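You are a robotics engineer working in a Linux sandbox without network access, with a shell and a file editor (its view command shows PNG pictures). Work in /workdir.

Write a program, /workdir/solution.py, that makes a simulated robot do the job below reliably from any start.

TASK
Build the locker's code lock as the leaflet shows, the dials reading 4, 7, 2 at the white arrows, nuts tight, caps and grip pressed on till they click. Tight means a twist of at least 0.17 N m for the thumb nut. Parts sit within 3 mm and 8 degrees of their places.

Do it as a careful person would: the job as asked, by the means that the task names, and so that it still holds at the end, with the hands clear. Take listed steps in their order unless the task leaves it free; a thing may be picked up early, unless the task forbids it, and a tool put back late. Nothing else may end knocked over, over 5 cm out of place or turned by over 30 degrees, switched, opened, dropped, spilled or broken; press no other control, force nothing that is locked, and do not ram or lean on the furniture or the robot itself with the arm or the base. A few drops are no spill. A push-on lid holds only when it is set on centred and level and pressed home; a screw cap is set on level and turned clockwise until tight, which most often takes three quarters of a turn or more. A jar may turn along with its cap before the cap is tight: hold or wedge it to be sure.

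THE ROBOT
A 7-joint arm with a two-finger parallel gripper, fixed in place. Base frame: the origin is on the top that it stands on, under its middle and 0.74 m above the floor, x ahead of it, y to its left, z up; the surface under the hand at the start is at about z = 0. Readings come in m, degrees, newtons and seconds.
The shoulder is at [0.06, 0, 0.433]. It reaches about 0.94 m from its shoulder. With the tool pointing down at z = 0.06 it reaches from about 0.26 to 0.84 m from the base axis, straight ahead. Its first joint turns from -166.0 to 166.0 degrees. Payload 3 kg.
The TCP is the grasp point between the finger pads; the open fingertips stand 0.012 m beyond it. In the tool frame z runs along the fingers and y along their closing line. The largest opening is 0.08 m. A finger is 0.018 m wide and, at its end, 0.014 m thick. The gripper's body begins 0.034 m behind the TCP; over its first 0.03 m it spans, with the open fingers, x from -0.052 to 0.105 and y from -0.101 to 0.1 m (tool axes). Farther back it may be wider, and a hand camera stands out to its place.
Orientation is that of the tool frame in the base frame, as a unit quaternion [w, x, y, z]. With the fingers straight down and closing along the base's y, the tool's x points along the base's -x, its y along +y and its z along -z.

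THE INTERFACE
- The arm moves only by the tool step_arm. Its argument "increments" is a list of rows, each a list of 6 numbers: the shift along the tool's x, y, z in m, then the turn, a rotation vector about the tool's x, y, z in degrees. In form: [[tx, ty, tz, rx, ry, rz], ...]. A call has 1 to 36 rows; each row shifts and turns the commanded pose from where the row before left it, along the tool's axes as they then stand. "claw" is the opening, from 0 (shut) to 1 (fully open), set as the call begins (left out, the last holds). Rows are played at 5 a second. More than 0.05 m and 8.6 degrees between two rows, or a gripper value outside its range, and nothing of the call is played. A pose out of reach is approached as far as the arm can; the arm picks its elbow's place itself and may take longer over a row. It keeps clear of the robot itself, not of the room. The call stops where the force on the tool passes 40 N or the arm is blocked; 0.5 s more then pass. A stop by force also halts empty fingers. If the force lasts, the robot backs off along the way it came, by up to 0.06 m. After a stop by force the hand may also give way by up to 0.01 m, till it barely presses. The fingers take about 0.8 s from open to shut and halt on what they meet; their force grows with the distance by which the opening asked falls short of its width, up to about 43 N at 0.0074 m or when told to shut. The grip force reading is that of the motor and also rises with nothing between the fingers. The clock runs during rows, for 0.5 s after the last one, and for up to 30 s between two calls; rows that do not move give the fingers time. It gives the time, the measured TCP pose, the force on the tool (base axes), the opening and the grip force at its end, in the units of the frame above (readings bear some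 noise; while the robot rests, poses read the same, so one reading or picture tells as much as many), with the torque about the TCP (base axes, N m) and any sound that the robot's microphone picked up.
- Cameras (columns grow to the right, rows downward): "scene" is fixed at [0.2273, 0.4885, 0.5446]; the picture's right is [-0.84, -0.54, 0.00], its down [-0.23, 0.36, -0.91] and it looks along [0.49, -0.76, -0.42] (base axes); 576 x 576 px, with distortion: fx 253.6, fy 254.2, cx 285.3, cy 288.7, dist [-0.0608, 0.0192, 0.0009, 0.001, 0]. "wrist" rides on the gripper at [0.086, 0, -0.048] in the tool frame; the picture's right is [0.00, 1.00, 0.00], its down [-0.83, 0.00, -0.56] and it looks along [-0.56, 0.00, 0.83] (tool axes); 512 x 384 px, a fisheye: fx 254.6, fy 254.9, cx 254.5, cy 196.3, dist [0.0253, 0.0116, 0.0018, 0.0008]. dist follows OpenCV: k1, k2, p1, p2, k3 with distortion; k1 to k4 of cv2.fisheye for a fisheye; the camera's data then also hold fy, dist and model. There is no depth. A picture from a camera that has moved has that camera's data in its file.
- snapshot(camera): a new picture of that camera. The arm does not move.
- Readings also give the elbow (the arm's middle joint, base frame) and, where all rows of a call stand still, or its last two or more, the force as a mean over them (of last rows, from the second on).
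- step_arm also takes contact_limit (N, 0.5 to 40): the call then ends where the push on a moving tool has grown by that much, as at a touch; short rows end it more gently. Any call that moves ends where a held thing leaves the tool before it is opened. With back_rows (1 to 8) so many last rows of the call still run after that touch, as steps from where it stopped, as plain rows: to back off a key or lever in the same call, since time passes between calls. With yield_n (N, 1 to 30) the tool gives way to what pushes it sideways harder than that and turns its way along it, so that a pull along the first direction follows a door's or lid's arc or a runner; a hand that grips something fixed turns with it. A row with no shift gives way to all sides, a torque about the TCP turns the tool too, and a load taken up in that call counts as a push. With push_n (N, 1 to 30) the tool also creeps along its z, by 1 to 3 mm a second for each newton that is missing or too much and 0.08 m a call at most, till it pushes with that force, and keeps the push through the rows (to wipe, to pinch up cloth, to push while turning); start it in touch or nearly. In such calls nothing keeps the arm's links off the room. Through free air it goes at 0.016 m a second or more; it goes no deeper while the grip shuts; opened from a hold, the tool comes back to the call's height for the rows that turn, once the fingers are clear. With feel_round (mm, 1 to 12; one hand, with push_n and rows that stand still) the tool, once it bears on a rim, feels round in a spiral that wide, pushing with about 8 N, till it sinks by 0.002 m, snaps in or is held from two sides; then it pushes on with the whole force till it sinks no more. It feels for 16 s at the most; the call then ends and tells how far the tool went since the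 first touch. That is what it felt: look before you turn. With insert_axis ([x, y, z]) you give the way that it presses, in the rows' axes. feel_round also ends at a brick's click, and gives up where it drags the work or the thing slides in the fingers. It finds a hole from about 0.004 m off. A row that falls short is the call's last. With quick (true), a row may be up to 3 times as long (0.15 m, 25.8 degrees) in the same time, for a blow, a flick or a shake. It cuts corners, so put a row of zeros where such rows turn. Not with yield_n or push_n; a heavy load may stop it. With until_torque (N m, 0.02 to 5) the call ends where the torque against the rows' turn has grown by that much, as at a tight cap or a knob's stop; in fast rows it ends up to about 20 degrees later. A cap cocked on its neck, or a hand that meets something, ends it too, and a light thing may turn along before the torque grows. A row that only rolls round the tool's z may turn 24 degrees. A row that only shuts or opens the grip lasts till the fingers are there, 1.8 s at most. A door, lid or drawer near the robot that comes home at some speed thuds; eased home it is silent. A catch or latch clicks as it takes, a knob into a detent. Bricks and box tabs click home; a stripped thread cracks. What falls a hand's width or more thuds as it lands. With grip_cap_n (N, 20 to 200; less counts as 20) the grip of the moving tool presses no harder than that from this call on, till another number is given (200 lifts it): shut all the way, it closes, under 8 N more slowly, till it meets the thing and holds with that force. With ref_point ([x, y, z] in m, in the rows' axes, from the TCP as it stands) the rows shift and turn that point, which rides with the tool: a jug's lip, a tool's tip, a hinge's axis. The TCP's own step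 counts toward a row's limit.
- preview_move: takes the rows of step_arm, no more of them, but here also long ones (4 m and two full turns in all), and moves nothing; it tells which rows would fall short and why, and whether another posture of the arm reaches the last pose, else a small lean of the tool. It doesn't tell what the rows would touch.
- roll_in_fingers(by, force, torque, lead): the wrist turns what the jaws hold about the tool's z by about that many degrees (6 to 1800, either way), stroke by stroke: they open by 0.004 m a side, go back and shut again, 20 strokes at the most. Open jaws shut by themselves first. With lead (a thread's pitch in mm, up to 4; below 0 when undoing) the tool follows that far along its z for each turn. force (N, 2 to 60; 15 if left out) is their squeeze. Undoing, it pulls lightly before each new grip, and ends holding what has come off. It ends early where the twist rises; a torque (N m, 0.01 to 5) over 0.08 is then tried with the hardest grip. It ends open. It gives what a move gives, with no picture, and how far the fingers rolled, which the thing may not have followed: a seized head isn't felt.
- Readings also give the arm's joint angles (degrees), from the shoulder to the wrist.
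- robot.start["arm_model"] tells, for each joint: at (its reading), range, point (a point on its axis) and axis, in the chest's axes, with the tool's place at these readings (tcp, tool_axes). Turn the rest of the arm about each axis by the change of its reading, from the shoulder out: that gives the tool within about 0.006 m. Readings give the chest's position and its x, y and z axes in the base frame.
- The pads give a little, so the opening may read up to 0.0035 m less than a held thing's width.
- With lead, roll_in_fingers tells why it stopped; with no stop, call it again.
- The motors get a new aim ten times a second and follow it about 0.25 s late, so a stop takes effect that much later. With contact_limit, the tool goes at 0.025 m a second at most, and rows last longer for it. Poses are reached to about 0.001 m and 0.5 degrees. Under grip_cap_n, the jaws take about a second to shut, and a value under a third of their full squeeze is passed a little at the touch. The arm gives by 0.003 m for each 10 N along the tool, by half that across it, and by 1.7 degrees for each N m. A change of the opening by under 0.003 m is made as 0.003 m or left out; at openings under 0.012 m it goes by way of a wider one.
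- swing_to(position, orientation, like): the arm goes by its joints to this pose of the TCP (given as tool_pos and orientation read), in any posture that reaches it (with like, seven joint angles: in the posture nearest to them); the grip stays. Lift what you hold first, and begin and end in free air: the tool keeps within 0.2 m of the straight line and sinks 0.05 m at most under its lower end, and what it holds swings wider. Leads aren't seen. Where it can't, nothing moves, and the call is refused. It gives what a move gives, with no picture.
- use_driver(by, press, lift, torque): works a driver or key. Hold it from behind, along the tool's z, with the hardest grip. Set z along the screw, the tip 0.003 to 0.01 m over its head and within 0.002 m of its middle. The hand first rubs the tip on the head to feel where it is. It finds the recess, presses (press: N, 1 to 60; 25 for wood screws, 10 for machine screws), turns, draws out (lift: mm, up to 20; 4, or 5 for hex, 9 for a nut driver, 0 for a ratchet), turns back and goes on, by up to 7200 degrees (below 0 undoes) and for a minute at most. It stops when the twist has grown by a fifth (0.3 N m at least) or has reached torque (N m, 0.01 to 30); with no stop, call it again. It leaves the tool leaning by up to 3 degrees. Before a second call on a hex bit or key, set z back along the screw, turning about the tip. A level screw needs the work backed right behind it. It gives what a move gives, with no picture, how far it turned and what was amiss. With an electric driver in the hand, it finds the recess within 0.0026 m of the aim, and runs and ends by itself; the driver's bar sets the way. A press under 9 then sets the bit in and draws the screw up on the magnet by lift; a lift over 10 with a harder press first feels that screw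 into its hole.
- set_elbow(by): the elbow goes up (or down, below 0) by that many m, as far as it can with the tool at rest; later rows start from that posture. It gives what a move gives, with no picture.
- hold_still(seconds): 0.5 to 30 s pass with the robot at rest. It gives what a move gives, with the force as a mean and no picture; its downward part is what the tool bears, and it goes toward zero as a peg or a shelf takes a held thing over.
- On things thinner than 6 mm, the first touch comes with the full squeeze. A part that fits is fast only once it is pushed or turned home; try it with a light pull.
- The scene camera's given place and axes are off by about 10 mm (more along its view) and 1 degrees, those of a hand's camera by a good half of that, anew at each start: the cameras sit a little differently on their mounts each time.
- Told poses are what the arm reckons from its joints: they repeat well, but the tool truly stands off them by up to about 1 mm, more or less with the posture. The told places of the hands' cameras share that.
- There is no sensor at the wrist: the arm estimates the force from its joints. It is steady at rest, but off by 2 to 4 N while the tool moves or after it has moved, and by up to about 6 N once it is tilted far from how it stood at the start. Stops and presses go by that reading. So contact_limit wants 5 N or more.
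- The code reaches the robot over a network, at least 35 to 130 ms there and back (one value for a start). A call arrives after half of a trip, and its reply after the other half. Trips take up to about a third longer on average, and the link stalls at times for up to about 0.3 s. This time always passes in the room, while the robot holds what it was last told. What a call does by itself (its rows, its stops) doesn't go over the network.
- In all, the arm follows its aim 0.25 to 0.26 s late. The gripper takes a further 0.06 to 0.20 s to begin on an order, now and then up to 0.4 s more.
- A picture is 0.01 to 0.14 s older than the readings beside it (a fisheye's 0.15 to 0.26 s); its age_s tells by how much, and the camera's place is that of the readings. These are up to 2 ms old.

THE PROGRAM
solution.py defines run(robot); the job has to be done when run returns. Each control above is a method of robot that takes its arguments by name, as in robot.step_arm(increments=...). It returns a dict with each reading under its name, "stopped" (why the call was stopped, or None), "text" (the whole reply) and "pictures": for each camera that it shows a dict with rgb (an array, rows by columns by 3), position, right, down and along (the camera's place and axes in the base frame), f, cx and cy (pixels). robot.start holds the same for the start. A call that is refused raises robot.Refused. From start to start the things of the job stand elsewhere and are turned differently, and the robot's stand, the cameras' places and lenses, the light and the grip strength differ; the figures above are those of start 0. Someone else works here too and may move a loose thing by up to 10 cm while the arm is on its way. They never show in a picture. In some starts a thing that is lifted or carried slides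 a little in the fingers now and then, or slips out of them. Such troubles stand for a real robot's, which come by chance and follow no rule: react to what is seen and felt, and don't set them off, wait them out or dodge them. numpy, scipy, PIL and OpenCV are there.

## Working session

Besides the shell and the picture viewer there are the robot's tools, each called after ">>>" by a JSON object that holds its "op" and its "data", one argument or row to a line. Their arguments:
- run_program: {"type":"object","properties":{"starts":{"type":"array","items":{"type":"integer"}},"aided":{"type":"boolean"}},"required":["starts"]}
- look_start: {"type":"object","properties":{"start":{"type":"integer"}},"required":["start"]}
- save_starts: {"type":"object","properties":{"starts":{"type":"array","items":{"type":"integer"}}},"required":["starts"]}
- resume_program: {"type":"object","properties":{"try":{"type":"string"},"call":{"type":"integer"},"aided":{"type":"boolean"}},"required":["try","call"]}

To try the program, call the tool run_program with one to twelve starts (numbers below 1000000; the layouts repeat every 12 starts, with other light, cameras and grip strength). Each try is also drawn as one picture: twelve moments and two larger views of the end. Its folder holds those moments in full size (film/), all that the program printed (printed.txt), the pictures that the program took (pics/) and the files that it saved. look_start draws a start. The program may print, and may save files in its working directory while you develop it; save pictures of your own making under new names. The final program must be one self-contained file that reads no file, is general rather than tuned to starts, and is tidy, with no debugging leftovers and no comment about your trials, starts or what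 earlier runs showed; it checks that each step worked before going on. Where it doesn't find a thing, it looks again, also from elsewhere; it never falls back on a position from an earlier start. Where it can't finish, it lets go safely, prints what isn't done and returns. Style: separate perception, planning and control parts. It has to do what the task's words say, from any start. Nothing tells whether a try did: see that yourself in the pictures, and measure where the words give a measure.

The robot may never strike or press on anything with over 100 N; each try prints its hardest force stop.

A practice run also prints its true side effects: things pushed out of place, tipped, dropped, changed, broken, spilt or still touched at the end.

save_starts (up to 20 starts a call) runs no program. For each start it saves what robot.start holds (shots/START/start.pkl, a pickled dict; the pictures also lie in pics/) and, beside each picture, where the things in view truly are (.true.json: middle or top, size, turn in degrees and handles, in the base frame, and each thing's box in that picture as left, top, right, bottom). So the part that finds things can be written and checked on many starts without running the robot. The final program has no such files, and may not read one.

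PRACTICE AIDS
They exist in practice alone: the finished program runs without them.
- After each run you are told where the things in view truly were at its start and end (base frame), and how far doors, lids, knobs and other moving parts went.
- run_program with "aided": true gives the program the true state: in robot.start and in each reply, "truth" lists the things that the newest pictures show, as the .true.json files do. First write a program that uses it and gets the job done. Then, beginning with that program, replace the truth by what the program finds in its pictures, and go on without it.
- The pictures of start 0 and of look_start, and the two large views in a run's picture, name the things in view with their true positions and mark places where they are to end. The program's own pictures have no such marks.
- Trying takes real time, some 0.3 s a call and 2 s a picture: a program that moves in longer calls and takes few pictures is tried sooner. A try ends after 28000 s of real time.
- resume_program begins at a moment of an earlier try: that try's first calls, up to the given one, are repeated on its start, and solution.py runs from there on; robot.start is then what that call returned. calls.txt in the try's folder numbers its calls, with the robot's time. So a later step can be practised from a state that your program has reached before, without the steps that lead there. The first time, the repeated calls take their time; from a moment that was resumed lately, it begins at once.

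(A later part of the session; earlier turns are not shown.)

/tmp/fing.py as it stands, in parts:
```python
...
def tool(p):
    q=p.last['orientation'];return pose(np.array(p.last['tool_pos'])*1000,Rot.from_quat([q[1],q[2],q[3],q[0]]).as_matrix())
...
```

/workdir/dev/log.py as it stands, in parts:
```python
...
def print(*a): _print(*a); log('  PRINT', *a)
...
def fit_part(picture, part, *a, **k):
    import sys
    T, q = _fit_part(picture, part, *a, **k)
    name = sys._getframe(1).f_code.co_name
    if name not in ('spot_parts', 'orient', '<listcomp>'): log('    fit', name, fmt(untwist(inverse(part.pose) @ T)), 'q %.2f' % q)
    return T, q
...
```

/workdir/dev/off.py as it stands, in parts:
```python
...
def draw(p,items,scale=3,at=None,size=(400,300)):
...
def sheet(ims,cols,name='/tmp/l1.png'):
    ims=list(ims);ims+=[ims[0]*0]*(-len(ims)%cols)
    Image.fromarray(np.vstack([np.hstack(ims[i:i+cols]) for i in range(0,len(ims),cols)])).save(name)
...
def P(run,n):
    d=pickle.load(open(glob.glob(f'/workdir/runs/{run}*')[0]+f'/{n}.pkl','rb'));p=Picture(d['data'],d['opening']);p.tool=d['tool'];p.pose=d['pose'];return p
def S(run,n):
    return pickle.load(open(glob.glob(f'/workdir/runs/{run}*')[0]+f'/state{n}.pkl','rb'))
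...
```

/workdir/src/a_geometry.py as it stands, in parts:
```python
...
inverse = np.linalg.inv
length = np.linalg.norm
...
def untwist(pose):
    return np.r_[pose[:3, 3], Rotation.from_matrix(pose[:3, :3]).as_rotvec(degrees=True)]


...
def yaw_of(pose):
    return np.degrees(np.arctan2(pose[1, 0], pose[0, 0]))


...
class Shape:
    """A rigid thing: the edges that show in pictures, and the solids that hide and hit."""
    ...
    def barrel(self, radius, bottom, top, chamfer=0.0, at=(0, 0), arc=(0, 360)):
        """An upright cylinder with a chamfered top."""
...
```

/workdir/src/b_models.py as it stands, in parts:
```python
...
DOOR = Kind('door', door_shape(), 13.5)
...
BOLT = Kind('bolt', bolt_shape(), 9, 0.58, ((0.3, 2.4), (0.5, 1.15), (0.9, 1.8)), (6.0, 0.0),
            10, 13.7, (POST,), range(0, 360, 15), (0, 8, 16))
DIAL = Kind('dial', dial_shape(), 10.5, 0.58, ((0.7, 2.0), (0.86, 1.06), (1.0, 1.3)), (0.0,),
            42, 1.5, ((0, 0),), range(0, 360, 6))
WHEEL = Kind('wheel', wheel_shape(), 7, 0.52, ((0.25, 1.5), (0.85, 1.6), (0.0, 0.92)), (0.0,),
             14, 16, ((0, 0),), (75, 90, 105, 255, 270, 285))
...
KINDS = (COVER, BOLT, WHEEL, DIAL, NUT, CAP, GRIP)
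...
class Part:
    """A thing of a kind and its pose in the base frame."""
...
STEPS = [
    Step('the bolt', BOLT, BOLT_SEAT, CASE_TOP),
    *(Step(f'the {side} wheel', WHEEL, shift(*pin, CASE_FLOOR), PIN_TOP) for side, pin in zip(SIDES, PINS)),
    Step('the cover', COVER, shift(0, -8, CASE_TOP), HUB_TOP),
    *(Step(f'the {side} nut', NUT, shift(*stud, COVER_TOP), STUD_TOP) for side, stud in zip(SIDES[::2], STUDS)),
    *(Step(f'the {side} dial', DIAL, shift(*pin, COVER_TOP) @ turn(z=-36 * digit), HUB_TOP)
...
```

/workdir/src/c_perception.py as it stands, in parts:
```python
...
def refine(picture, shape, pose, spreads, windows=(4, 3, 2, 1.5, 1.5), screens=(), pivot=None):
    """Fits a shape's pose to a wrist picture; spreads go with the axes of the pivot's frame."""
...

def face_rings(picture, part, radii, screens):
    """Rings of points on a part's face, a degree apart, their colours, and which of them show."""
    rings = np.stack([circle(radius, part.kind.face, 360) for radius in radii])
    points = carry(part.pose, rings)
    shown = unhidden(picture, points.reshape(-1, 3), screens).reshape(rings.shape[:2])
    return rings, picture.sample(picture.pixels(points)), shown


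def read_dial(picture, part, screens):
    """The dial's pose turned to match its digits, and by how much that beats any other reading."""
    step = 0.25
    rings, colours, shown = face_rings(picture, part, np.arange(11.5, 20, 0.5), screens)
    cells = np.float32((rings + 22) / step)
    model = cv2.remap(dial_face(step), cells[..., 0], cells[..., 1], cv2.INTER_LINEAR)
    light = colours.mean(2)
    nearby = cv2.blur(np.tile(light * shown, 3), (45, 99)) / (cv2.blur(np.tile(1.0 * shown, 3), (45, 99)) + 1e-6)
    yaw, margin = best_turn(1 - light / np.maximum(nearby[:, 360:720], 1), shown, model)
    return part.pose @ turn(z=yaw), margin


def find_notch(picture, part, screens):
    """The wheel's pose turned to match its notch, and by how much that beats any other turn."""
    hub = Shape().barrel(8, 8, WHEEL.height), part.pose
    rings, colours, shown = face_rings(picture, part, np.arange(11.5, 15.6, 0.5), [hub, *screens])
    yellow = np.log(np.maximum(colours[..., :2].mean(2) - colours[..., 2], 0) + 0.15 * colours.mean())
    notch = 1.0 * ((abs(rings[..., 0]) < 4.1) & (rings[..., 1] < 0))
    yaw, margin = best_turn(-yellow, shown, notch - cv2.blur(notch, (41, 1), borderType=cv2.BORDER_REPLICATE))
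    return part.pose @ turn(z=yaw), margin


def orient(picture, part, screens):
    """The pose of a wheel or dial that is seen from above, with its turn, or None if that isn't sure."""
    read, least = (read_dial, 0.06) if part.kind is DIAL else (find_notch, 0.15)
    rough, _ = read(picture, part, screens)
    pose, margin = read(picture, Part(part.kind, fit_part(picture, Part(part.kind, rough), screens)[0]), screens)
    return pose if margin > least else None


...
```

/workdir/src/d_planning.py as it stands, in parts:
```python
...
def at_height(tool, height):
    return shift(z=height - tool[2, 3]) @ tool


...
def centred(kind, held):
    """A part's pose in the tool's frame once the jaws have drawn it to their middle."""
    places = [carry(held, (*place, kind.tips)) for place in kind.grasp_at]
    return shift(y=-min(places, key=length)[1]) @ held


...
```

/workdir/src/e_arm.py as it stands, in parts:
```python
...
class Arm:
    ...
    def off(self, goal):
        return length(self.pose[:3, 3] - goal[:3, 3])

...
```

>>> {"op": "run_program", "data": {
  "starts": [25,26,27]
}}

```text
start 25: the program ran to its end; ended at 491 s after 174 calls; force stops 0; side effects: none; picture: runs/021_start25/film.png
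truly, at the start (base frame, m): small locker door middle [0.553, 0.183, 0.042], turned 176.0 degrees; lock bolt middle [0.859, 0.041, 0.035], turned 176.0 degrees; lock cover middle [0.284, 0.047, 0.024], turned 176.0 degrees; notched wheel middle [0.746, 0.21, 0.029], turned -134.0 degrees; number dial middle [0.36, 0.136, 0.018], turned -164.0 degrees; notched wheel middle [0.741, 0.14, 0.029], turned 141.0 degrees; number dial middle [0.29, 0.141, 0.018], turned 96.0 degrees; notched wheel middle [0.736, 0.071, 0.029], turned -84.0 degrees; number dial middle [0.22, 0.146, 0.018], turned -54.0 degrees; dial cap middle [0.365, 0.211, 0.019], turned 176.0 degrees; dial cap middle [0.305, 0.215, 0.019], turned 176.0 degrees; dial cap middle [0.245, 0.219, 0.019], turned 176.0 degrees; thumb nut middle [0.82, 0.125, 0.019], turned 176.0 degrees; thumb nut middle [0.885, 0.121, 0.019], turned 176.0 degrees; bolt grip middle [0.825, 0.195, 0.021], turned 176.0 degrees; code lock leaflet middle [0.577, -0.174, 0.133], turned 175.0 degrees
truly, at the end (base frame, m): small locker door middle [0.553, 0.183, 0.042], turned 176.0 degrees; lock bolt middle [0.556, 0.218, 0.046], turned 174.0 degrees; lock cover middle [0.554, 0.192, 0.046], turned 176.0 degrees; notched wheel middle [0.553, 0.181, 0.046], turned 174.0 degrees; number dial middle [0.36, 0.136, 0.018], turned -164.0 degrees; notched wheel middle [0.603, 0.178, 0.046], turned 175.0 degrees; number dial middle [0.29, 0.141, 0.018], turned 96.0 degrees; notched wheel middle [0.503, 0.184, 0.046], turned 176.0 degrees; number dial middle [0.22, 0.146, 0.018], turned -54.0 degrees; dial cap middle [0.365, 0.211, 0.019], turned 176.0 degrees; dial cap middle [0.305, 0.215, 0.019], turned 176.0 degrees; dial cap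 middle [0.245, 0.219, 0.019], turned 176.0 degrees; thumb nut middle [0.82, 0.125, 0.019], turned 176.0 degrees; thumb nut middle [0.885, 0.121, 0.019], turned 176.0 degrees; bolt grip middle [0.825, 0.195, 0.021], turned 176.0 degrees; cream work board middle [0.551, 0.153, 0.01], turned 176.0 degrees
the cover: the door is not where it was
the cover: the robot refused a move: row 1 steps farther than a row can; nothing moved
the cover: the arm fell short
the cover: the arm fell short
CRASH Traceback (most recent call last):
  File "solution.py", line 1563, in run
    try: _run(robot)
         ~~~~^^^^^^^
  File "solution.py", line 1480, in run
    job.build()
    ~~~~~~~~~^^
  File "solution.py", line 1474, in build
    raise Setback(step.name)
<run_path>.Setback: the cover

start 26: the program ran to its end; ended at 575 s after 184 calls; force stops 0; side effects: none; picture: runs/021_start26/film.png
truly, at the start (base frame, m): small locker door middle [0.502, 0.111, 0.042], turned -135.0 degrees; lock bolt middle [0.81, 0.25, 0.035], turned -135.0 degrees; lock cover middle [0.429, -0.182, 0.024], turned -135.0 degrees; notched wheel middle [0.607, 0.275, 0.029], turned -85.0 degrees; number dial middle [0.411, -0.066, 0.018], turned -115.0 degrees; notched wheel middle [0.657, 0.225, 0.029], turned -170.0 degrees; number dial middle [0.362, -0.116, 0.018], turned 145.0 degrees; notched wheel middle [0.707, 0.176, 0.029], turned -35.0 degrees; number dial middle [0.313, -0.166, 0.018], turned -5.0 degrees; dial cap middle [0.358, -0.013, 0.019], turned -135.0 degrees; dial cap middle [0.316, -0.056, 0.019], turned -135.0 degrees; dial cap middle [0.273, -0.099, 0.019], turned -135.0 degrees; thumb nut middle [0.72, 0.275, 0.019], turned -135.0 degrees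; thumb nut middle [0.766, 0.321, 0.019], turned -135.0 degrees; bolt grip middle [0.67, 0.324, 0.021], turned -135.0 degrees; code lock leaflet middle [0.746, -0.095, 0.133], turned -136.0 degrees
truly, at the end (base frame, m): small locker door middle [0.502, 0.111, 0.042], turned -135.0 degrees; lock bolt middle [0.477, 0.136, 0.046], turned -135.0 degrees; lock cover middle [0.429, -0.182, 0.024], turned -135.0 degrees; notched wheel middle [0.504, 0.109, 0.046], turned -135.0 degrees; number dial middle [0.411, -0.066, 0.018], turned -115.0 degrees; notched wheel middle [0.539, 0.145, 0.046], turned -135.0 degrees; number dial middle [0.362, -0.116, 0.018], turned 145.0 degrees; notched wheel middle [0.468, 0.074, 0.046], turned -134.0 degrees; number dial middle [0.313, -0.166, 0.018], turned -5.0 degrees; dial cap middle [0.358, -0.013, 0.019], turned -135.0 degrees; dial cap middle [0.316, -0.056, 0.019], turned -135.0 degrees; dial cap middle [0.273, -0.099, 0.019], turned -135.0 degrees; thumb nut middle [0.72, 0.275, 0.019], turned -135.0 degrees; thumb nut middle [0.766, 0.321, 0.019], turned -135.0 degrees; bolt grip middle [0.67, 0.324, 0.021], turned -135.0 degrees; code lock leaflet middle [0.746, -0.095, 0.133], turned -136.0 degrees
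the cover: the cover is no longer where it was seen
the cover: the cover is no longer where it was seen
the cover: the cover is no longer where it was seen
the cover: the cover is no longer where it was seen
CRASH Traceback (most recent call last):
  File "solution.py", line 1563, in run
    try: _run(robot)
         ~~~~^^^^^^^
  File "solution.py", line 1480, in run
    job.build()
    ~~~~~~~~~^^
  File "solution.py", line 1474, in build
    raise Setback(step.name)
<run_path>.Setback: the cover

start 27: the program ran to its end; ended at 1053 s after 405 calls; force stops 0; side effects: none; picture: runs/021_start27/film.png
truly, at the start (base frame, m): small locker door middle [0.573, 0.151, 0.042], turned 174.0 degrees; lock bolt middle [0.873, -0.003, 0.035], turned 174.0 degrees; lock cover middle [0.298, 0.026, 0.024], turned 174.0 degrees; notched wheel middle [0.766, 0.171, 0.029], turned -136.0 degrees; number dial middle [0.378, 0.112, 0.018], turned -166.0 degrees; notched wheel middle [0.758, 0.101, 0.029], turned 139.0 degrees; number dial middle [0.308, 0.12, 0.018], turned 94.0 degrees; notched wheel middle [0.751, 0.032, 0.029], turned -86.0 degrees; number dial middle [0.238, 0.127, 0.018], turned -56.0 degrees; dial cap middle [0.386, 0.187, 0.019], turned 174.0 degrees; dial cap middle [0.326, 0.193, 0.019], turned 174.0 degrees; dial cap middle [0.266, 0.199, 0.019], turned 174.0 degrees; thumb nut middle [0.837, 0.083, 0.019], turned 174.0 degrees; thumb nut middle [0.902, 0.076, 0.019], turned 174.0 degrees; bolt grip middle [0.845, 0.152, 0.021], turned 174.0 degrees; code lock leaflet middle [0.668, -0.221, 0.133], turned -177.0 degrees
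truly, at the end (base frame, m): small locker door middle [0.572, 0.15, 0.042], turned 174.0 degrees; lock bolt middle [0.576, 0.184, 0.046], turned 174.0 degrees; lock cover middle [0.573, 0.158, 0.046], turned 174.0 degrees; number dial middle [0.622, 0.144, 0.056], turned 29.0 degrees; number dial middle [0.572, 0.148, 0.056], turned -85.0 degrees; notched wheel middle [0.523, 0.154, 0.046], turned 174.0 degrees; number dial middle [0.523, 0.154, 0.056], turned 101.0 degrees; dial cap middle [0.39, 0.222, 0.019], turned 174.0 degrees; dial cap middle [0.326, 0.193, 0.019], turned 174.0 degrees; dial cap middle [0.266, 0.199, 0.019], turned 174.0 degrees; thumb nut middle [0.668, 0.147, 0.056], turned 105.0 degrees; thumb nut middle [0.477, 0.168, 0.056], turned 58.0 degrees; bolt grip middle [0.845, 0.152, 0.021], turned 174.0 degrees; cream work board middle [0.57, 0.122, 0.01], turned 174.0 degrees
UNCONFIRMED the right wheel
UNCONFIRMED the middle dial
the right dial: the dial has been moved
the right dial: the dial is no longer where it was seen
the left cap: the arm fell short
the left cap: the arm fell short
the left cap: the arm fell short
the left cap: the arm fell short
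CRASH Traceback (most recent call last):
  File "solution.py", line 1563, in run
    try: _run(robot)
         ~~~~^^^^^^^
  File "solution.py", line 1480, in run
    job.build()
    ~~~~~~~~~^^
  File "solution.py", line 1474, in build
    raise Setback(step.name)
<run_path>.Setback: the left cap
```

```bash
cd /workdir; sed -n '/STEP 4/,$p' runs/021_start25/log.txt | cut -c1-200 | head -50; echo ======; sed -n '/STEP 4/,$p' runs/021_start26/log.txt | cut -c1-200 | head -30
```

```text
STEP 4 the cover call~92 t 191.6
  pic 27 inspect
  pic 28 grasp
    fit grasp -0.1 -0.1 0.0 0.0 0.0 -0.0 q 0.89
    sink 6.0 err 0.3 -0.4 0.2 F -0.3 -1.4 -1.7 
  pic 29 aim
    see_held -0.5 -0.1 0.1 -0.1 -0.0 0.1 q 0.80
    see_door -0.5 1.4 -1.8 -0.1 0.0 -0.1 q 0.94
    sink 6.0 err 0.3 0.0 14.5 F 0.7 -1.6 -3.0 stop
    sink 12.0 err 0.6 0.0 4.7 F -0.3 -0.5 -1.0 stop
    push 12.0 {'feel_round': 3} -0.4 1.1 -1.2 F -1.8 -1.2 6.5
  pic 30 see_seated
    see_door 0.0 -1.2 2.2 -0.2 -0.1 0.1 q 0.55
  SETBACK the door is not where it was
  PRINT the cover: the door is not where it was
STEP 4 the cover call~116 t 249.6
  pic 31 survey
  pic 32 survey
  pic 33 survey
  SETBACK the robot refused a move: row 1 steps farther than a row can; nothing moved
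  PRINT the cover: the robot refused a move: row 1 steps farther than a row can; nothing moved
STEP 4 the cover call~125 t 290.9
  pic 34 survey
  pic 35 survey
  pic 36 survey
  pic 37 survey
  pic 38 survey
  pic 39 survey
  pic 40 survey
  pic 41 survey
  pic 42 survey
  SETBACK the arm fell short
  PRINT the cover: the arm fell short
STEP 4 the cover call~149 t 394.0
  pic 43 survey
  pic 44 survey
  pic 45 survey
  pic 46 survey
  pic 47 survey
  pic 48 survey
  pic 49 survey
  pic 50 survey
  SETBACK the arm fell short
  PRINT the cover: the arm fell short
Traceback (most recent call last):
  File "solution.py", line 1563, in run
    try: _run(robot)
         ~~~~^^^^^^^
  File "solution.py", line 1480, in run
    job.build()
======
STEP 4 the cover call~108 t 230.7
  pic 28 inspect
    gone ['cover(260 154 8)'] new []
  SETBACK the cover is no longer where it was seen
  PRINT the cover: the cover is no longer where it was seen
STEP 4 the cover call~113 t 244.0
  pic 29 survey
  pic 30 survey
    gone [] new ['thumb nut(116 254 0)']
  pic 31 survey
  pic 32 survey
  pic 33 survey
  pic 34 survey
  pic 35 survey
  pic 36 survey
    gone ['thumb nut(116 254 0)'] new []
  pic 37 survey
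    gone [] new ['cover(260 154 8)']
  pic 38 inspect
    gone ['cover(260 154 8)'] new []
  SETBACK the cover is no longer where it was seen
  PRINT the cover: the cover is no longer where it was seen
STEP 4 the cover call~136 t 352.5
  pic 39 survey
  pic 40 survey
    gone [] new ['thumb nut(116 254 -0)']
  pic 41 survey
  pic 42 survey
  pic 43 survey
  pic 44 survey
```

```bash
cd /workdir && sed -n '/STEP 3/,$p' runs/021_start27/log.txt | cut -c1-170 | grep -v "^  pic" | head -150
```

```text
STEP 3 the right wheel call~89 t 194.2
    orient 0.0 0.0 -0.0 0.0 -0.0 99.0
    fit grasp -0.3 -0.3 -0.1 -0.0 0.0 -0.0 q 0.75
    sink 6.0 err -0.1 0.0 -0.2 F 0.7 -0.3 -2.3 
    see_held -0.1 0.2 0.2 -0.1 -1.6 -0.0 q 0.62
    see_door -0.1 0.2 0.2 -0.1 -0.0 0.0 q 0.83
    sink 6.0 err 0.2 0.6 19.0 F 0.8 -0.3 -1.4 stop
    sink 12.0 err 0.2 0.6 1.7 F 3.2 1.6 1.8 
    see_door 0.2 0.0 -0.5 -0.1 -0.1 -0.1 q 0.88
    fit <genexpr> -0.4 -0.0 -0.1 -0.0 0.0 0.0 q 0.77
    orient False
    see_door 0.1 0.3 0.3 -0.1 0.1 0.0 q 0.92
    fit <genexpr> 0.1 0.0 0.2 -0.0 -0.0 0.0 q 0.79
    orient False
    see_door -0.5 -0.5 -0.3 -0.1 -0.0 0.0 q 0.83
    fit <genexpr> -0.6 0.1 -0.2 0.0 0.0 0.0 q 0.73
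    orient False
  PRINT UNCONFIRMED the right wheel
STEP 4 the cover call~115 t 244.7
    fit grasp 0.1 0.1 0.3 -0.0 -0.0 -0.0 q 0.84
    sink 6.0 err 0.3 -0.5 0.5 F 1.7 -0.9 -0.3 
    see_held -0.8 0.2 -0.3 -0.0 -0.0 0.2 q 0.83
    see_door 0.0 0.6 0.3 -0.1 -0.0 -0.1 q 0.92
    sink 6.0 err 0.3 0.1 2.5 F -0.3 -0.2 0.3 stop
    see_door 0.5 -0.6 0.4 -0.2 -0.1 0.1 q 0.56
    fit <genexpr> 0.2 0.3 0.1 -0.0 0.0 -0.3 q 0.82
STEP 5 the left nut call~134 t 279.9
    fit grasp 1.5 -0.6 -0.1 0.0 -0.0 -0.0 q 0.53
    sink 6.0 err 0.1 -0.6 -0.1 F 0.5 -1.5 -0.1 
    sink 6.0 err 0.6 -0.1 2.9 F -1.5 -1.0 2.9 
    fit grasp 1.0 -1.2 0.0 -0.0 -0.0 0.0 q 0.58
    sink 6.0 err 0.3 -0.1 -0.4 F 0.8 -0.2 -0.9 
    see_held -0.1 0.2 -0.3 -0.0 0.0 0.0 q 0.88
    see_door -0.1 0.5 -0.1 -0.1 -0.2 -0.2 q 0.82
    sink 6.0 err 0.4 0.2 13.2 F 2.2 -0.6 -1.1 stop
    sink 12.0 err 0.7 0.5 8.8 F 2.7 -0.6 -0.2 stop
    !! t491 the twist at the wrist rose to the torque asked for [] op 35.7 at 668.5 147.6 64.2
    !! t496 stopped in row 7: the torque grew by the amount asked; the commanded pose is now the measured one [] op 22.4 at 668.8 147.6 63.7
    see_door 0.1 0.3 -0.5 -0.1 -0.1 0.1 q 0.87
    fit <genexpr> -0.1 0.3 1.5 -0.0 0.0 -0.0 q 0.81
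    fit <genexpr> -0.0 0.3 -2.0 -0.0 0.0 -0.0 q 0.81
    fit <genexpr> 0.0 0.1 0.5 -0.0 0.0 0.0 q 0.30
    see_door 0.3 0.1 0.4 0.0 -0.1 -0.0 q 0.86
    fit <genexpr> -0.1 -0.0 1.2 0.0 -0.0 0.0 q 0.72
    fit <genexpr> -0.1 0.0 -2.3 0.0 -0.0 0.0 q 0.72
    fit <genexpr> -0.0 -0.1 4.7 0.0 0.0 -0.0 q 0.51
STEP 6 the right nut call~179 t 509.3
    fit grasp 0.5 -1.1 -0.0 -0.0 0.0 -0.0 q 0.70
    sink 6.0 err 0.3 -0.3 0.1 F 1.6 -0.6 -0.6 
    sink 6.0 err 0.7 0.5 3.2 F -2.1 -2.7 -2.2 stop
    fit grasp -0.3 -1.0 0.0 -0.0 -0.0 0.0 q 0.54
    sink 6.0 err 0.5 0.1 0.8 F 0.7 -0.7 -1.6 
    see_held 0.2 0.2 -0.5 -0.0 -0.5 -0.0 q 0.78
    see_door -0.3 -0.8 0.3 -0.0 -0.1 -0.2 q 0.80
    sink 6.0 err 0.2 0.1 8.4 F 1.0 -2.0 -2.4 stop
    !! t706 the twist at the wrist rose to the torque asked for [] op 35.6 at 477.8 168.8 65.3
    !! t710 stopped in row 3: the torque grew by the amount asked; the commanded pose is now the measured one [] op 22.4 at 477.7 169.2 64.9
    see_door 0.1 1.2 -0.7 0.1 -0.0 0.2 q 0.88
    fit <genexpr> -0.0 0.2 0.8 -0.0 0.0 -0.0 q 0.70
    fit <genexpr> 0.0 0.2 -2.7 -0.0 0.0 -0.0 q 0.70
    fit <genexpr> -0.1 0.1 3.6 -0.0 -0.0 -0.0 q 0.27
STEP 7 the left dial call~221 t 717.4
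    orient -0.0 0.0 -0.0 -0.0 -0.0 20.0
    fit grasp -1.8 0.9 0.1 0.0 0.0 0.0 q 0.57
    sink 6.0 err -1.0 -0.4 -0.4 F 0.5 -0.4 -0.9 
    see_held 0.9 0.1 -0.7 0.1 -0.9 -0.6 q 0.63
    see_door -1.1 0.9 0.2 0.1 -0.0 0.1 q 0.95
    sink 6.0 err 0.5 0.1 3.0 F 1.7 -0.5 -0.9 stop
    see_door 0.5 -0.6 0.1 0.1 -0.0 -0.1 q 0.94
    fit <genexpr> 0.2 0.3 0.3 0.0 -0.0 -0.0 q 0.89
    orient -0.0 -0.0 0.0 0.0 -0.0 -1.0
STEP 8 the middle dial call~240 t 750.5
    orient 0.0 0.0 -0.0 -0.0 -0.0 -80.0
    fit grasp 0.1 1.8 0.3 0.0 -0.0 0.0 q 0.63
    sink 6.0 err 0.2 -0.5 -0.5 F -0.1 0.7 -0.4 
    see_held -0.3 0.1 -0.1 -0.1 0.7 -0.2 q 0.59
    see_door 0.0 0.2 0.1 -0.0 0.1 0.0 q 0.86
    sink 6.0 err 0.8 -0.1 14.7 F 2.3 -2.2 -0.1 stop
    sink 12.0 err 0.5 -0.2 14.6 F 1.0 1.3 0.1 stop
    sink 6.0 err -0.8 -0.3 14.0 F 1.4 -2.4 -0.6 stop
    sink 6.0 err 0.4 0.4 14.0 F 0.2 -0.9 -1.2 stop
    sink 6.0 err 0.4 -0.3 14.2 F 0.2 -1.8 -1.9 stop
    sink 6.0 err 0.0 0.1 14.0 F -0.2 -0.9 -1.5 stop
    !! t803 stopped in row 12: it sank and bears again, or is held from two sides; the commanded pose is now the measured one [] op 41.2 at 571.0 146.5 73.5
    push 12.0 {'feel_round': 3} 0.2 -2.1 -0.5 F -1.0 0.5 0.6
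    see_held -0.1 0.0 -0.0 0.0 -3.5 0.2 q 0.60
    see_door 0.0 -0.0 0.1 0.0 0.1 0.0 q 0.87
    sink 6.0 err 0.7 -0.3 13.7 F 0.9 -0.4 1.1 stop
    sink 12.0 err 0.9 -0.3 13.7 F 0.3 -0.7 -0.9 stop
    sink 6.0 err -0.5 0.2 13.5 F 0.5 -1.0 0.2 stop
    sink 6.0 err 0.2 0.2 13.6 F -0.9 -0.5 1.1 stop
    sink 6.0 err 0.0 -0.4 13.8 F -0.3 -1.8 -1.4 stop
    sink 6.0 err 0.2 -0.0 13.6 F 0.5 -0.3 -0.5 stop
    !! t824 stopped in row 12: it sank and bears again, or is held from two sides; the commanded pose is now the measured one [] op 41.2 at 573.1 148.0 61.7
    push 12.0 {'feel_round': 3} 3.0 -0.4 -12.0 F 0.7 -2.3 2.0
    see_door 0.0 0.2 -0.2 -0.0 0.2 -0.0 q 0.92
    fit <genexpr> 0.6 0.1 0.1 0.0 0.0 -0.0 q 0.71
    orient -0.0 -0.0 0.0 0.0 -0.0 -7.0
    see_door -0.4 -0.4 -0.1 -0.0 0.0 0.1 q 0.92
    fit <genexpr> 0.6 -0.1 0.3 -0.0 0.0 -0.0 q 0.73
    orient -0.0 0.0 0.0 -0.0 0.0 -7.0
    see_door 0.2 0.1 0.2 -0.0 0.2 -0.1 q 0.91
    fit <genexpr> 0.6 0.2 0.1 -0.0 -0.0 -0.0 q 0.72
    orient 0.0 -0.1 0.0 0.0 0.0 -7.0
  PRINT UNCONFIRMED the middle dial
STEP 9 the right dial call~292 t 840.7
    orient -0.0 0.0 -0.0 -0.0 -0.0 130.0
    fit grasp -0.0 -0.3 -0.0 0.0 -0.0 0.0 q 0.10
  SETBACK the dial has been moved
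  PRINT the right dial: the dial has been moved
STEP 9 the right dial call~299 t 861.2
    gone ['dial(330 61 -0)'] new []
  SETBACK the dial is no longer where it was seen
  PRINT the right dial: the dial is no longer where it was seen
STEP 9 the right dial call~304 t 873.6
    gone [] new ['dial(238 40 0)']
    orient -0.0 0.1 0.0 -0.0 0.0 130.0
    fit grasp -0.0 2.9 -0.1 0.0 0.0 -0.0 q 0.58
    sink 6.0 err -0.5 -0.4 0.0 F 0.7 0.9 0.6 
    see_held 1.2 -0.0 -0.2 -0.1 -0.9 -0.8 q 0.60
    see_door -0.3 0.1 -0.0 0.0 -0.1 0.0 q 0.92
    sink 6.0 err -0.1 0.1 2.5 F 0.6 -1.5 1.4 stop
    see_door 0.3 -0.0 0.1 -0.0 -0.1 0.0 q 0.93
    fit <genexpr> 0.3 -0.5 0.3 0.0 -0.0 -0.0 q 0.87
    orient 0.0 0.0 0.0 0.0 -0.0 -1.0
STEP 10 the left cap call~327 t 920.2
    fit grasp 0.9 0.6 -0.0 -0.0 0.0 -0.0 q 0.93
    sink 6.0 err 0.1 -0.7 -0.2 F 1.3 -1.6 -0.4 
  SETBACK the arm fell short
  PRINT the left cap: the arm fell short
    sink 6.0 err 0.8 -0.8 3.1 F 0.9 -1.8 -0.4 stop
STEP 10 the left cap call~347 t 954.8
    fit grasp 0.8 0.7 -0.0 -0.0 0.0 0.0 q 0.93
    sink 6.0 err 0.0 -0.4 -0.5 F 0.0 -0.9 -0.3 
  SETBACK the arm fell short
  PRINT the left cap: the arm fell short
    sink 6.0 err -0.8 0.9 2.7 F 1.0 -1.6 -2.1 stop
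STEP 10 the left cap call~365 t 985.1
    fit grasp 0.8 0.8 0.0 -0.0 0.0 0.0 q 0.93
    sink 6.0 err -0.3 -0.1 -0.1 F 1.4 -1.3 0.7 
  SETBACK the arm fell short
  PRINT the left cap: the arm fell short
    sink 6.0 err -0.2 -0.1 3.1 F 1.4 -0.3 -0.9 stop
STEP 10 the left cap call~385 t 1020.0
    fit grasp 0.8 0.9 0.0 -0.0 0.0 0.0 q 0.93
    sink 6.0 err -0.0 0.0 -0.2 F 1.3 0.4 -1.4 
  SETBACK the arm fell short
  PRINT the left cap: the arm fell short
    sink 6.0 err 0.3 -0.4 3.0 F 0.5 -1.8 0.1 stop
Traceback (most recent call last):
```

```bash
cd /workdir && grep -n "pic\|STEP" runs/021_start27/log.txt | awk '{printf "%s ", $0} END {print ""}' | sed 's/[0-9]*: *pic//g' | fold -w 220 | head -20; cat > /tmp/a.py <<'EOF'
exec(open('/workdir/dev/off.py').read())
ims=[]
for n in sys.argv[2:]:
    p=P(sys.argv[1],'p'+n); ims.append(p.data['rgb'])
sheet(ims,3 if len(ims)>4 else 2)
EOF
cp /tmp/a.py dev/show.py
```

```text
 1 find_door  2 find_door  3 find_door  4 find_door  5 find_door  6 find_door  7 find_door  8 survey  9 survey  10 survey 13:STEP 0 the bolt call~23 t 52.5  11 inspect  12 grasp  13 aim  14 see_seated 28:STEP 1 the left 
wheel call~44 t 110.5  15 inspect  16 grasp  17 aim  18 see_seated  19 see_seated  20 see_seated 50:STEP 2 the middle wheel call~67 t 153.3  21 inspect  22 grasp  23 aim  24 see_seated  25 see_seated  26 see_seated 73:ST
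EP 3 the right wheel call~89 t 194.2  27 inspect  28 grasp  29 aim  30 see_seated  31 see_seated  32 see_seated 97:STEP 4 the cover call~115 t 244.7  33 inspect  34 grasp  35 aim  36 see_seated 109:STEP 5 the left nut ca
ll~134 t 279.9  37 inspect  38 grasp  39 inspect  40 grasp  41 aim  42 see_seated  43 see_seated 136:STEP 6 the right nut call~179 t 509.3  44 inspect  45 grasp  46 inspect  47 grasp  48 aim  49 see_seated 157:STEP 7 the
 left dial call~221 t 717.4  50 inspect  51 grasp  52 aim  53 see_seated 171:STEP 8 the middle dial call~240 t 750.5  54 inspect  55 grasp  56 aim  57 aim  58 see_seated  59 see_seated  60 see_seated 212:STEP 9 the right
 dial call~292 t 840.7  61 inspect  62 grasp 219:STEP 9 the right dial call~299 t 861.2  63 inspect 224:STEP 9 the right dial call~304 t 873.6  64 survey  65 inspect  66 grasp  67 aim  68 see_seated 240:STEP 10 the left 
cap call~327 t 920.2  69 inspect  70 grasp 248:STEP 10 the left cap call~347 t 954.8  71 inspect  72 grasp 256:STEP 10 the left cap call~365 t 985.1  73 inspect  74 grasp 264:STEP 10 the left cap call~385 t 1020.0  75 in
spect  76 grasp 
```

```bash
cd /workdir && cat > /tmp/a.py <<'EOF'
exec(open('/workdir/dev/off.py').read())
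run='021_start27'
st=S(run,8)
ims=[]
for n,guess in ((55,'loose'),(56,'held'),(57,'held'),(66,'loose9'),(30,'w'),(31,'w')):
    p=P(run,'p%d'%n)
    ims.append(cv2.resize(p.data['rgb'][60:384,94:418] if guess!='w' else p.data['rgb'][30:354,94:418],(500,500),interpolation=cv2.INTER_CUBIC))
sheet(ims,3)
EOF
python /tmp/a.py
```

```text
(no output)
```

View /tmp/l1.png

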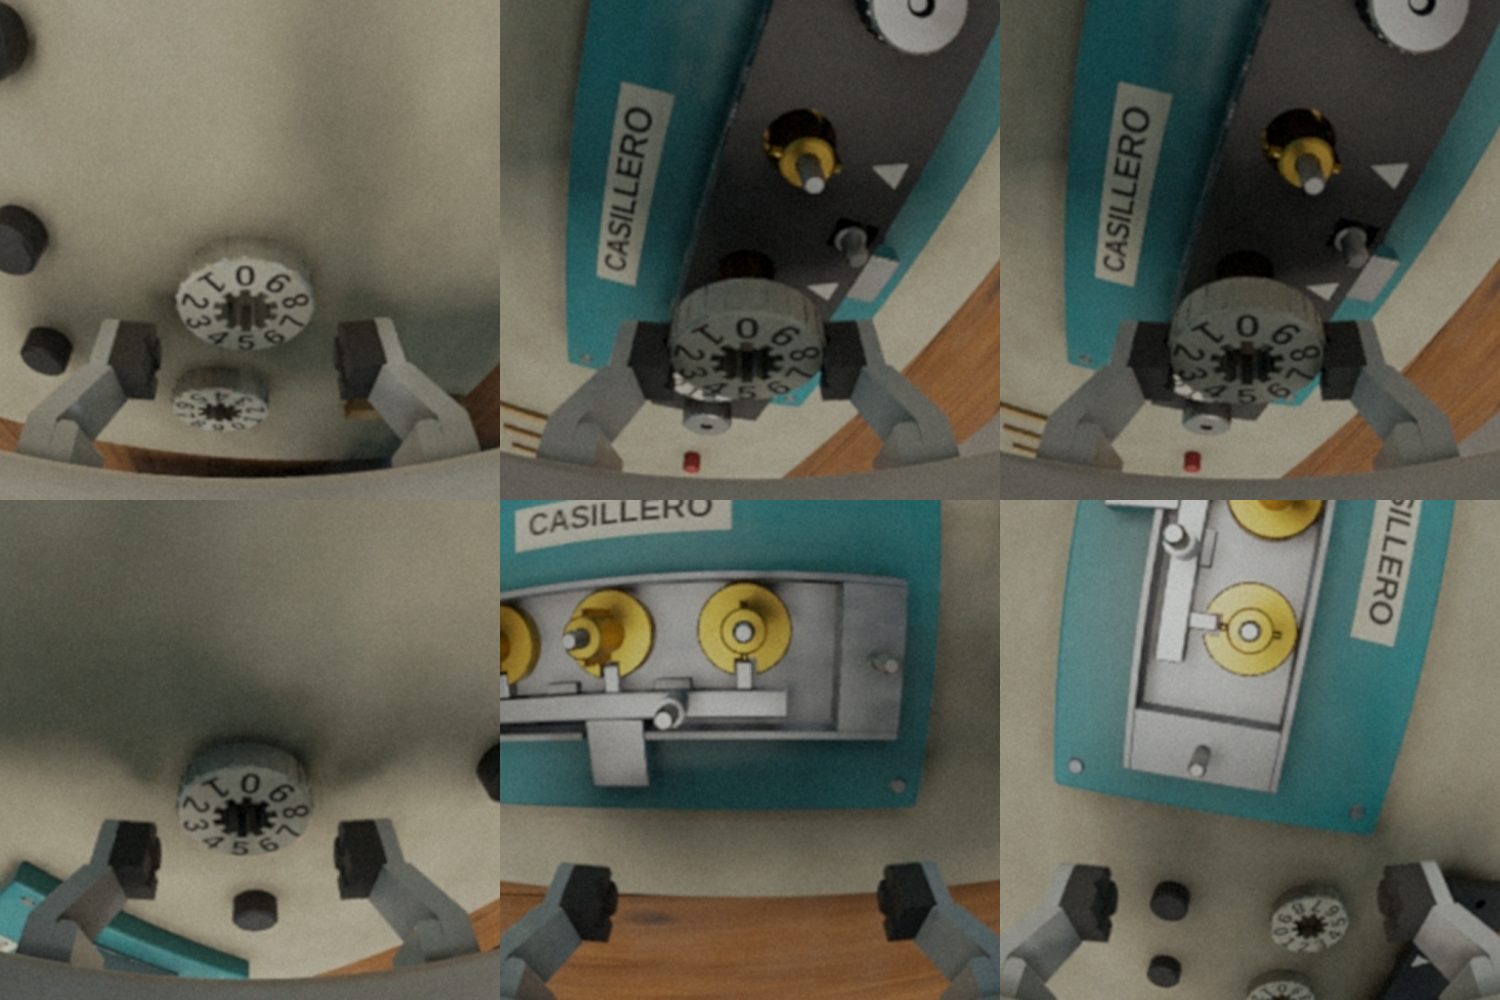

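```bash
cd /workdir && cat > /tmp/a.py <<'EOF'
exec(open('/workdir/dev/off.py').read())
run='021_start27'
mounts,corr,board,door,loose,built,bat=S(run,4)
K={k.name:k for k in KINDS}
ims=[]
for n,i in ((18,1),(19,1),(20,1),(30,3),(31,3),(32,3)):
    p=P(run,'p%d'%n)
    part=Part(WHEEL,door@STEPS[i].seat)
    scr=[(DOOR.shape,door),(BOLT.shape,built[0][1])]
    pose,q=fit_part(p,part,scr,(2,2,.3,.01,.01)); part.pose=pose
    hub = Shape().barrel(8, 8, WHEEL.height), part.pose
    rings, colours, shown = face_rings(p, part, np.arange(11.5, 15.6, 0.5), [hub, *scr])
    T,m=find_notch(p,part,scr); T2,m2=find_notch(p,part,[(DOOR.shape,door)])
    print(n,q,yaw_of(inverse(pose)@T),m,yaw_of(inverse(pose)@T2),m2,shown.mean())
    ims.append(np.uint8(np.clip(cv2.resize(np.vstack([colours,colours*shown[...,None]]),(1080,90),interpolation=cv2.INTER_NEAREST),0,255)))
sheet(ims,1)
EOF
python /tmp/a.py
```

```text
18 0.7871189434377432 -3.0000000000000324 0.0830022397344928 -1.7162221393808878e-16 0.4822608944583301 0.9154320987654321
19 0.7673182217770704 -28.99999999999999 0.08189427361423249 -1.9999999999999933 0.26430177981064995 0.9151234567901234
20 0.7210746189334022 -1.99999999999999 0.17506270080560082 -1.0000000000000016 0.49752579746346376 0.9154320987654321
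30 0.7713030142659644 145.00000000000003 0.03407295913619082 3.0000000000000004 0.49446058067887844 0.9151234567901234
31 0.7623383074012059 29.000000000000004 0.024136898286822417 1.0000000000000004 0.29046637910365225 0.9154320987654321
32 0.7267498193402634 4.000000000000002 0.11333896930012456 4.000000000000002 0.5096334153402639 0.9154320987654321
```

```bash
cd /workdir && python - <<'EOF'
s=open('src/c_perception.py').read()
s=s.replace("def face_rings(picture, part, radii, screens):","def face_rings(picture, part, radii, screens=()):")
s=s.replace("def read_dial(picture, part, screens):","def read_dial(picture, part):").replace("np.arange(11.5, 20, 0.5), screens)","np.arange(11.5, 20, 0.5))")
s=s.replace("def find_notch(picture, part, screens):","def find_notch(picture, part):").replace("[hub, *screens])","[hub])")
s=s.replace("rough, _ = read(picture, part, screens)","rough, _ = read(picture, part)").replace("screens)[0]), screens)\n    return pose if margin","screens)[0]))\n    return pose if margin")
open('src/c_perception.py','w').write(s)
EOF
cat > /tmp/a.py <<'EOF'
exec(open('/workdir/dev/off.py').read())
run='021_start27'
mounts,corr,board,door,loose,built,bat=S(run,8)
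ims=[]
def near(p,kind,L):
    return min([Part(kind,T) for n,T in L if n==kind.name],key=lambda q:length(q.place-p.tool[:3,3]))
for n,m in ((54,55),):
    p=P(run,'p%d'%n); part=near(P(run,'p%d'%m),DIAL,loose)
    part.pose,q=fit_part(p,part,[]); part.pose=orient(p,part,[]); print(q, part.place)
    ims.append(draw(p,[(DIAL.shape,part.pose)],5,part.place+(0,0,8),(560,500)))
    p=P(run,'p%d'%m)
    ims.append(draw(p,[(DIAL.shape,part.pose)],5,part.place+(0,0,8),(560,500)))
    pose,q=fit_part(p,part,[],(1.5,1.5,.2,.01,.01)); print(q,pose[:3,3])
    ims.append(draw(p,[(DIAL.shape,pose)],5,part.place+(0,0,8),(560,500)))
    held=inverse(at_height(p.tool,board[2,3]+13.5))@pose; held=centred(DIAL,held); held[0,3]=0
    p=P(run,'p56')
    ims.append(draw(p,[],5,(p.tool@held)[:3,3]+(0,0,8),(560,500)))
    ims.append(draw(p,[(DIAL.shape,p.tool@held)],5,(p.tool@held)[:3,3]+(0,0,8),(560,500)))
    T,q=refine(p,DIAL.shape,p.tool@held,(.5,.3,.8,.3,2,2),pivot=p.tool); print(q,untwist(inverse(p.tool)@T),untwist(held))
    ims.append(draw(p,[(DIAL.shape,T)],5,(p.tool@held)[:3,3]+(0,0,8),(560,500)))
sheet(ims,3)
EOF
python /tmp/a.py
```

```text
0.7049304620387956 [306.99 119.24  11.67]
0.6330954410148362 [305.11 119.17  11.92]
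0.5084263839318933 [   0.17    0.2    13.13 -126.08  126.94   -2.05] [   0.      0.     13.26  126.9  -127.33   -0.06]
```

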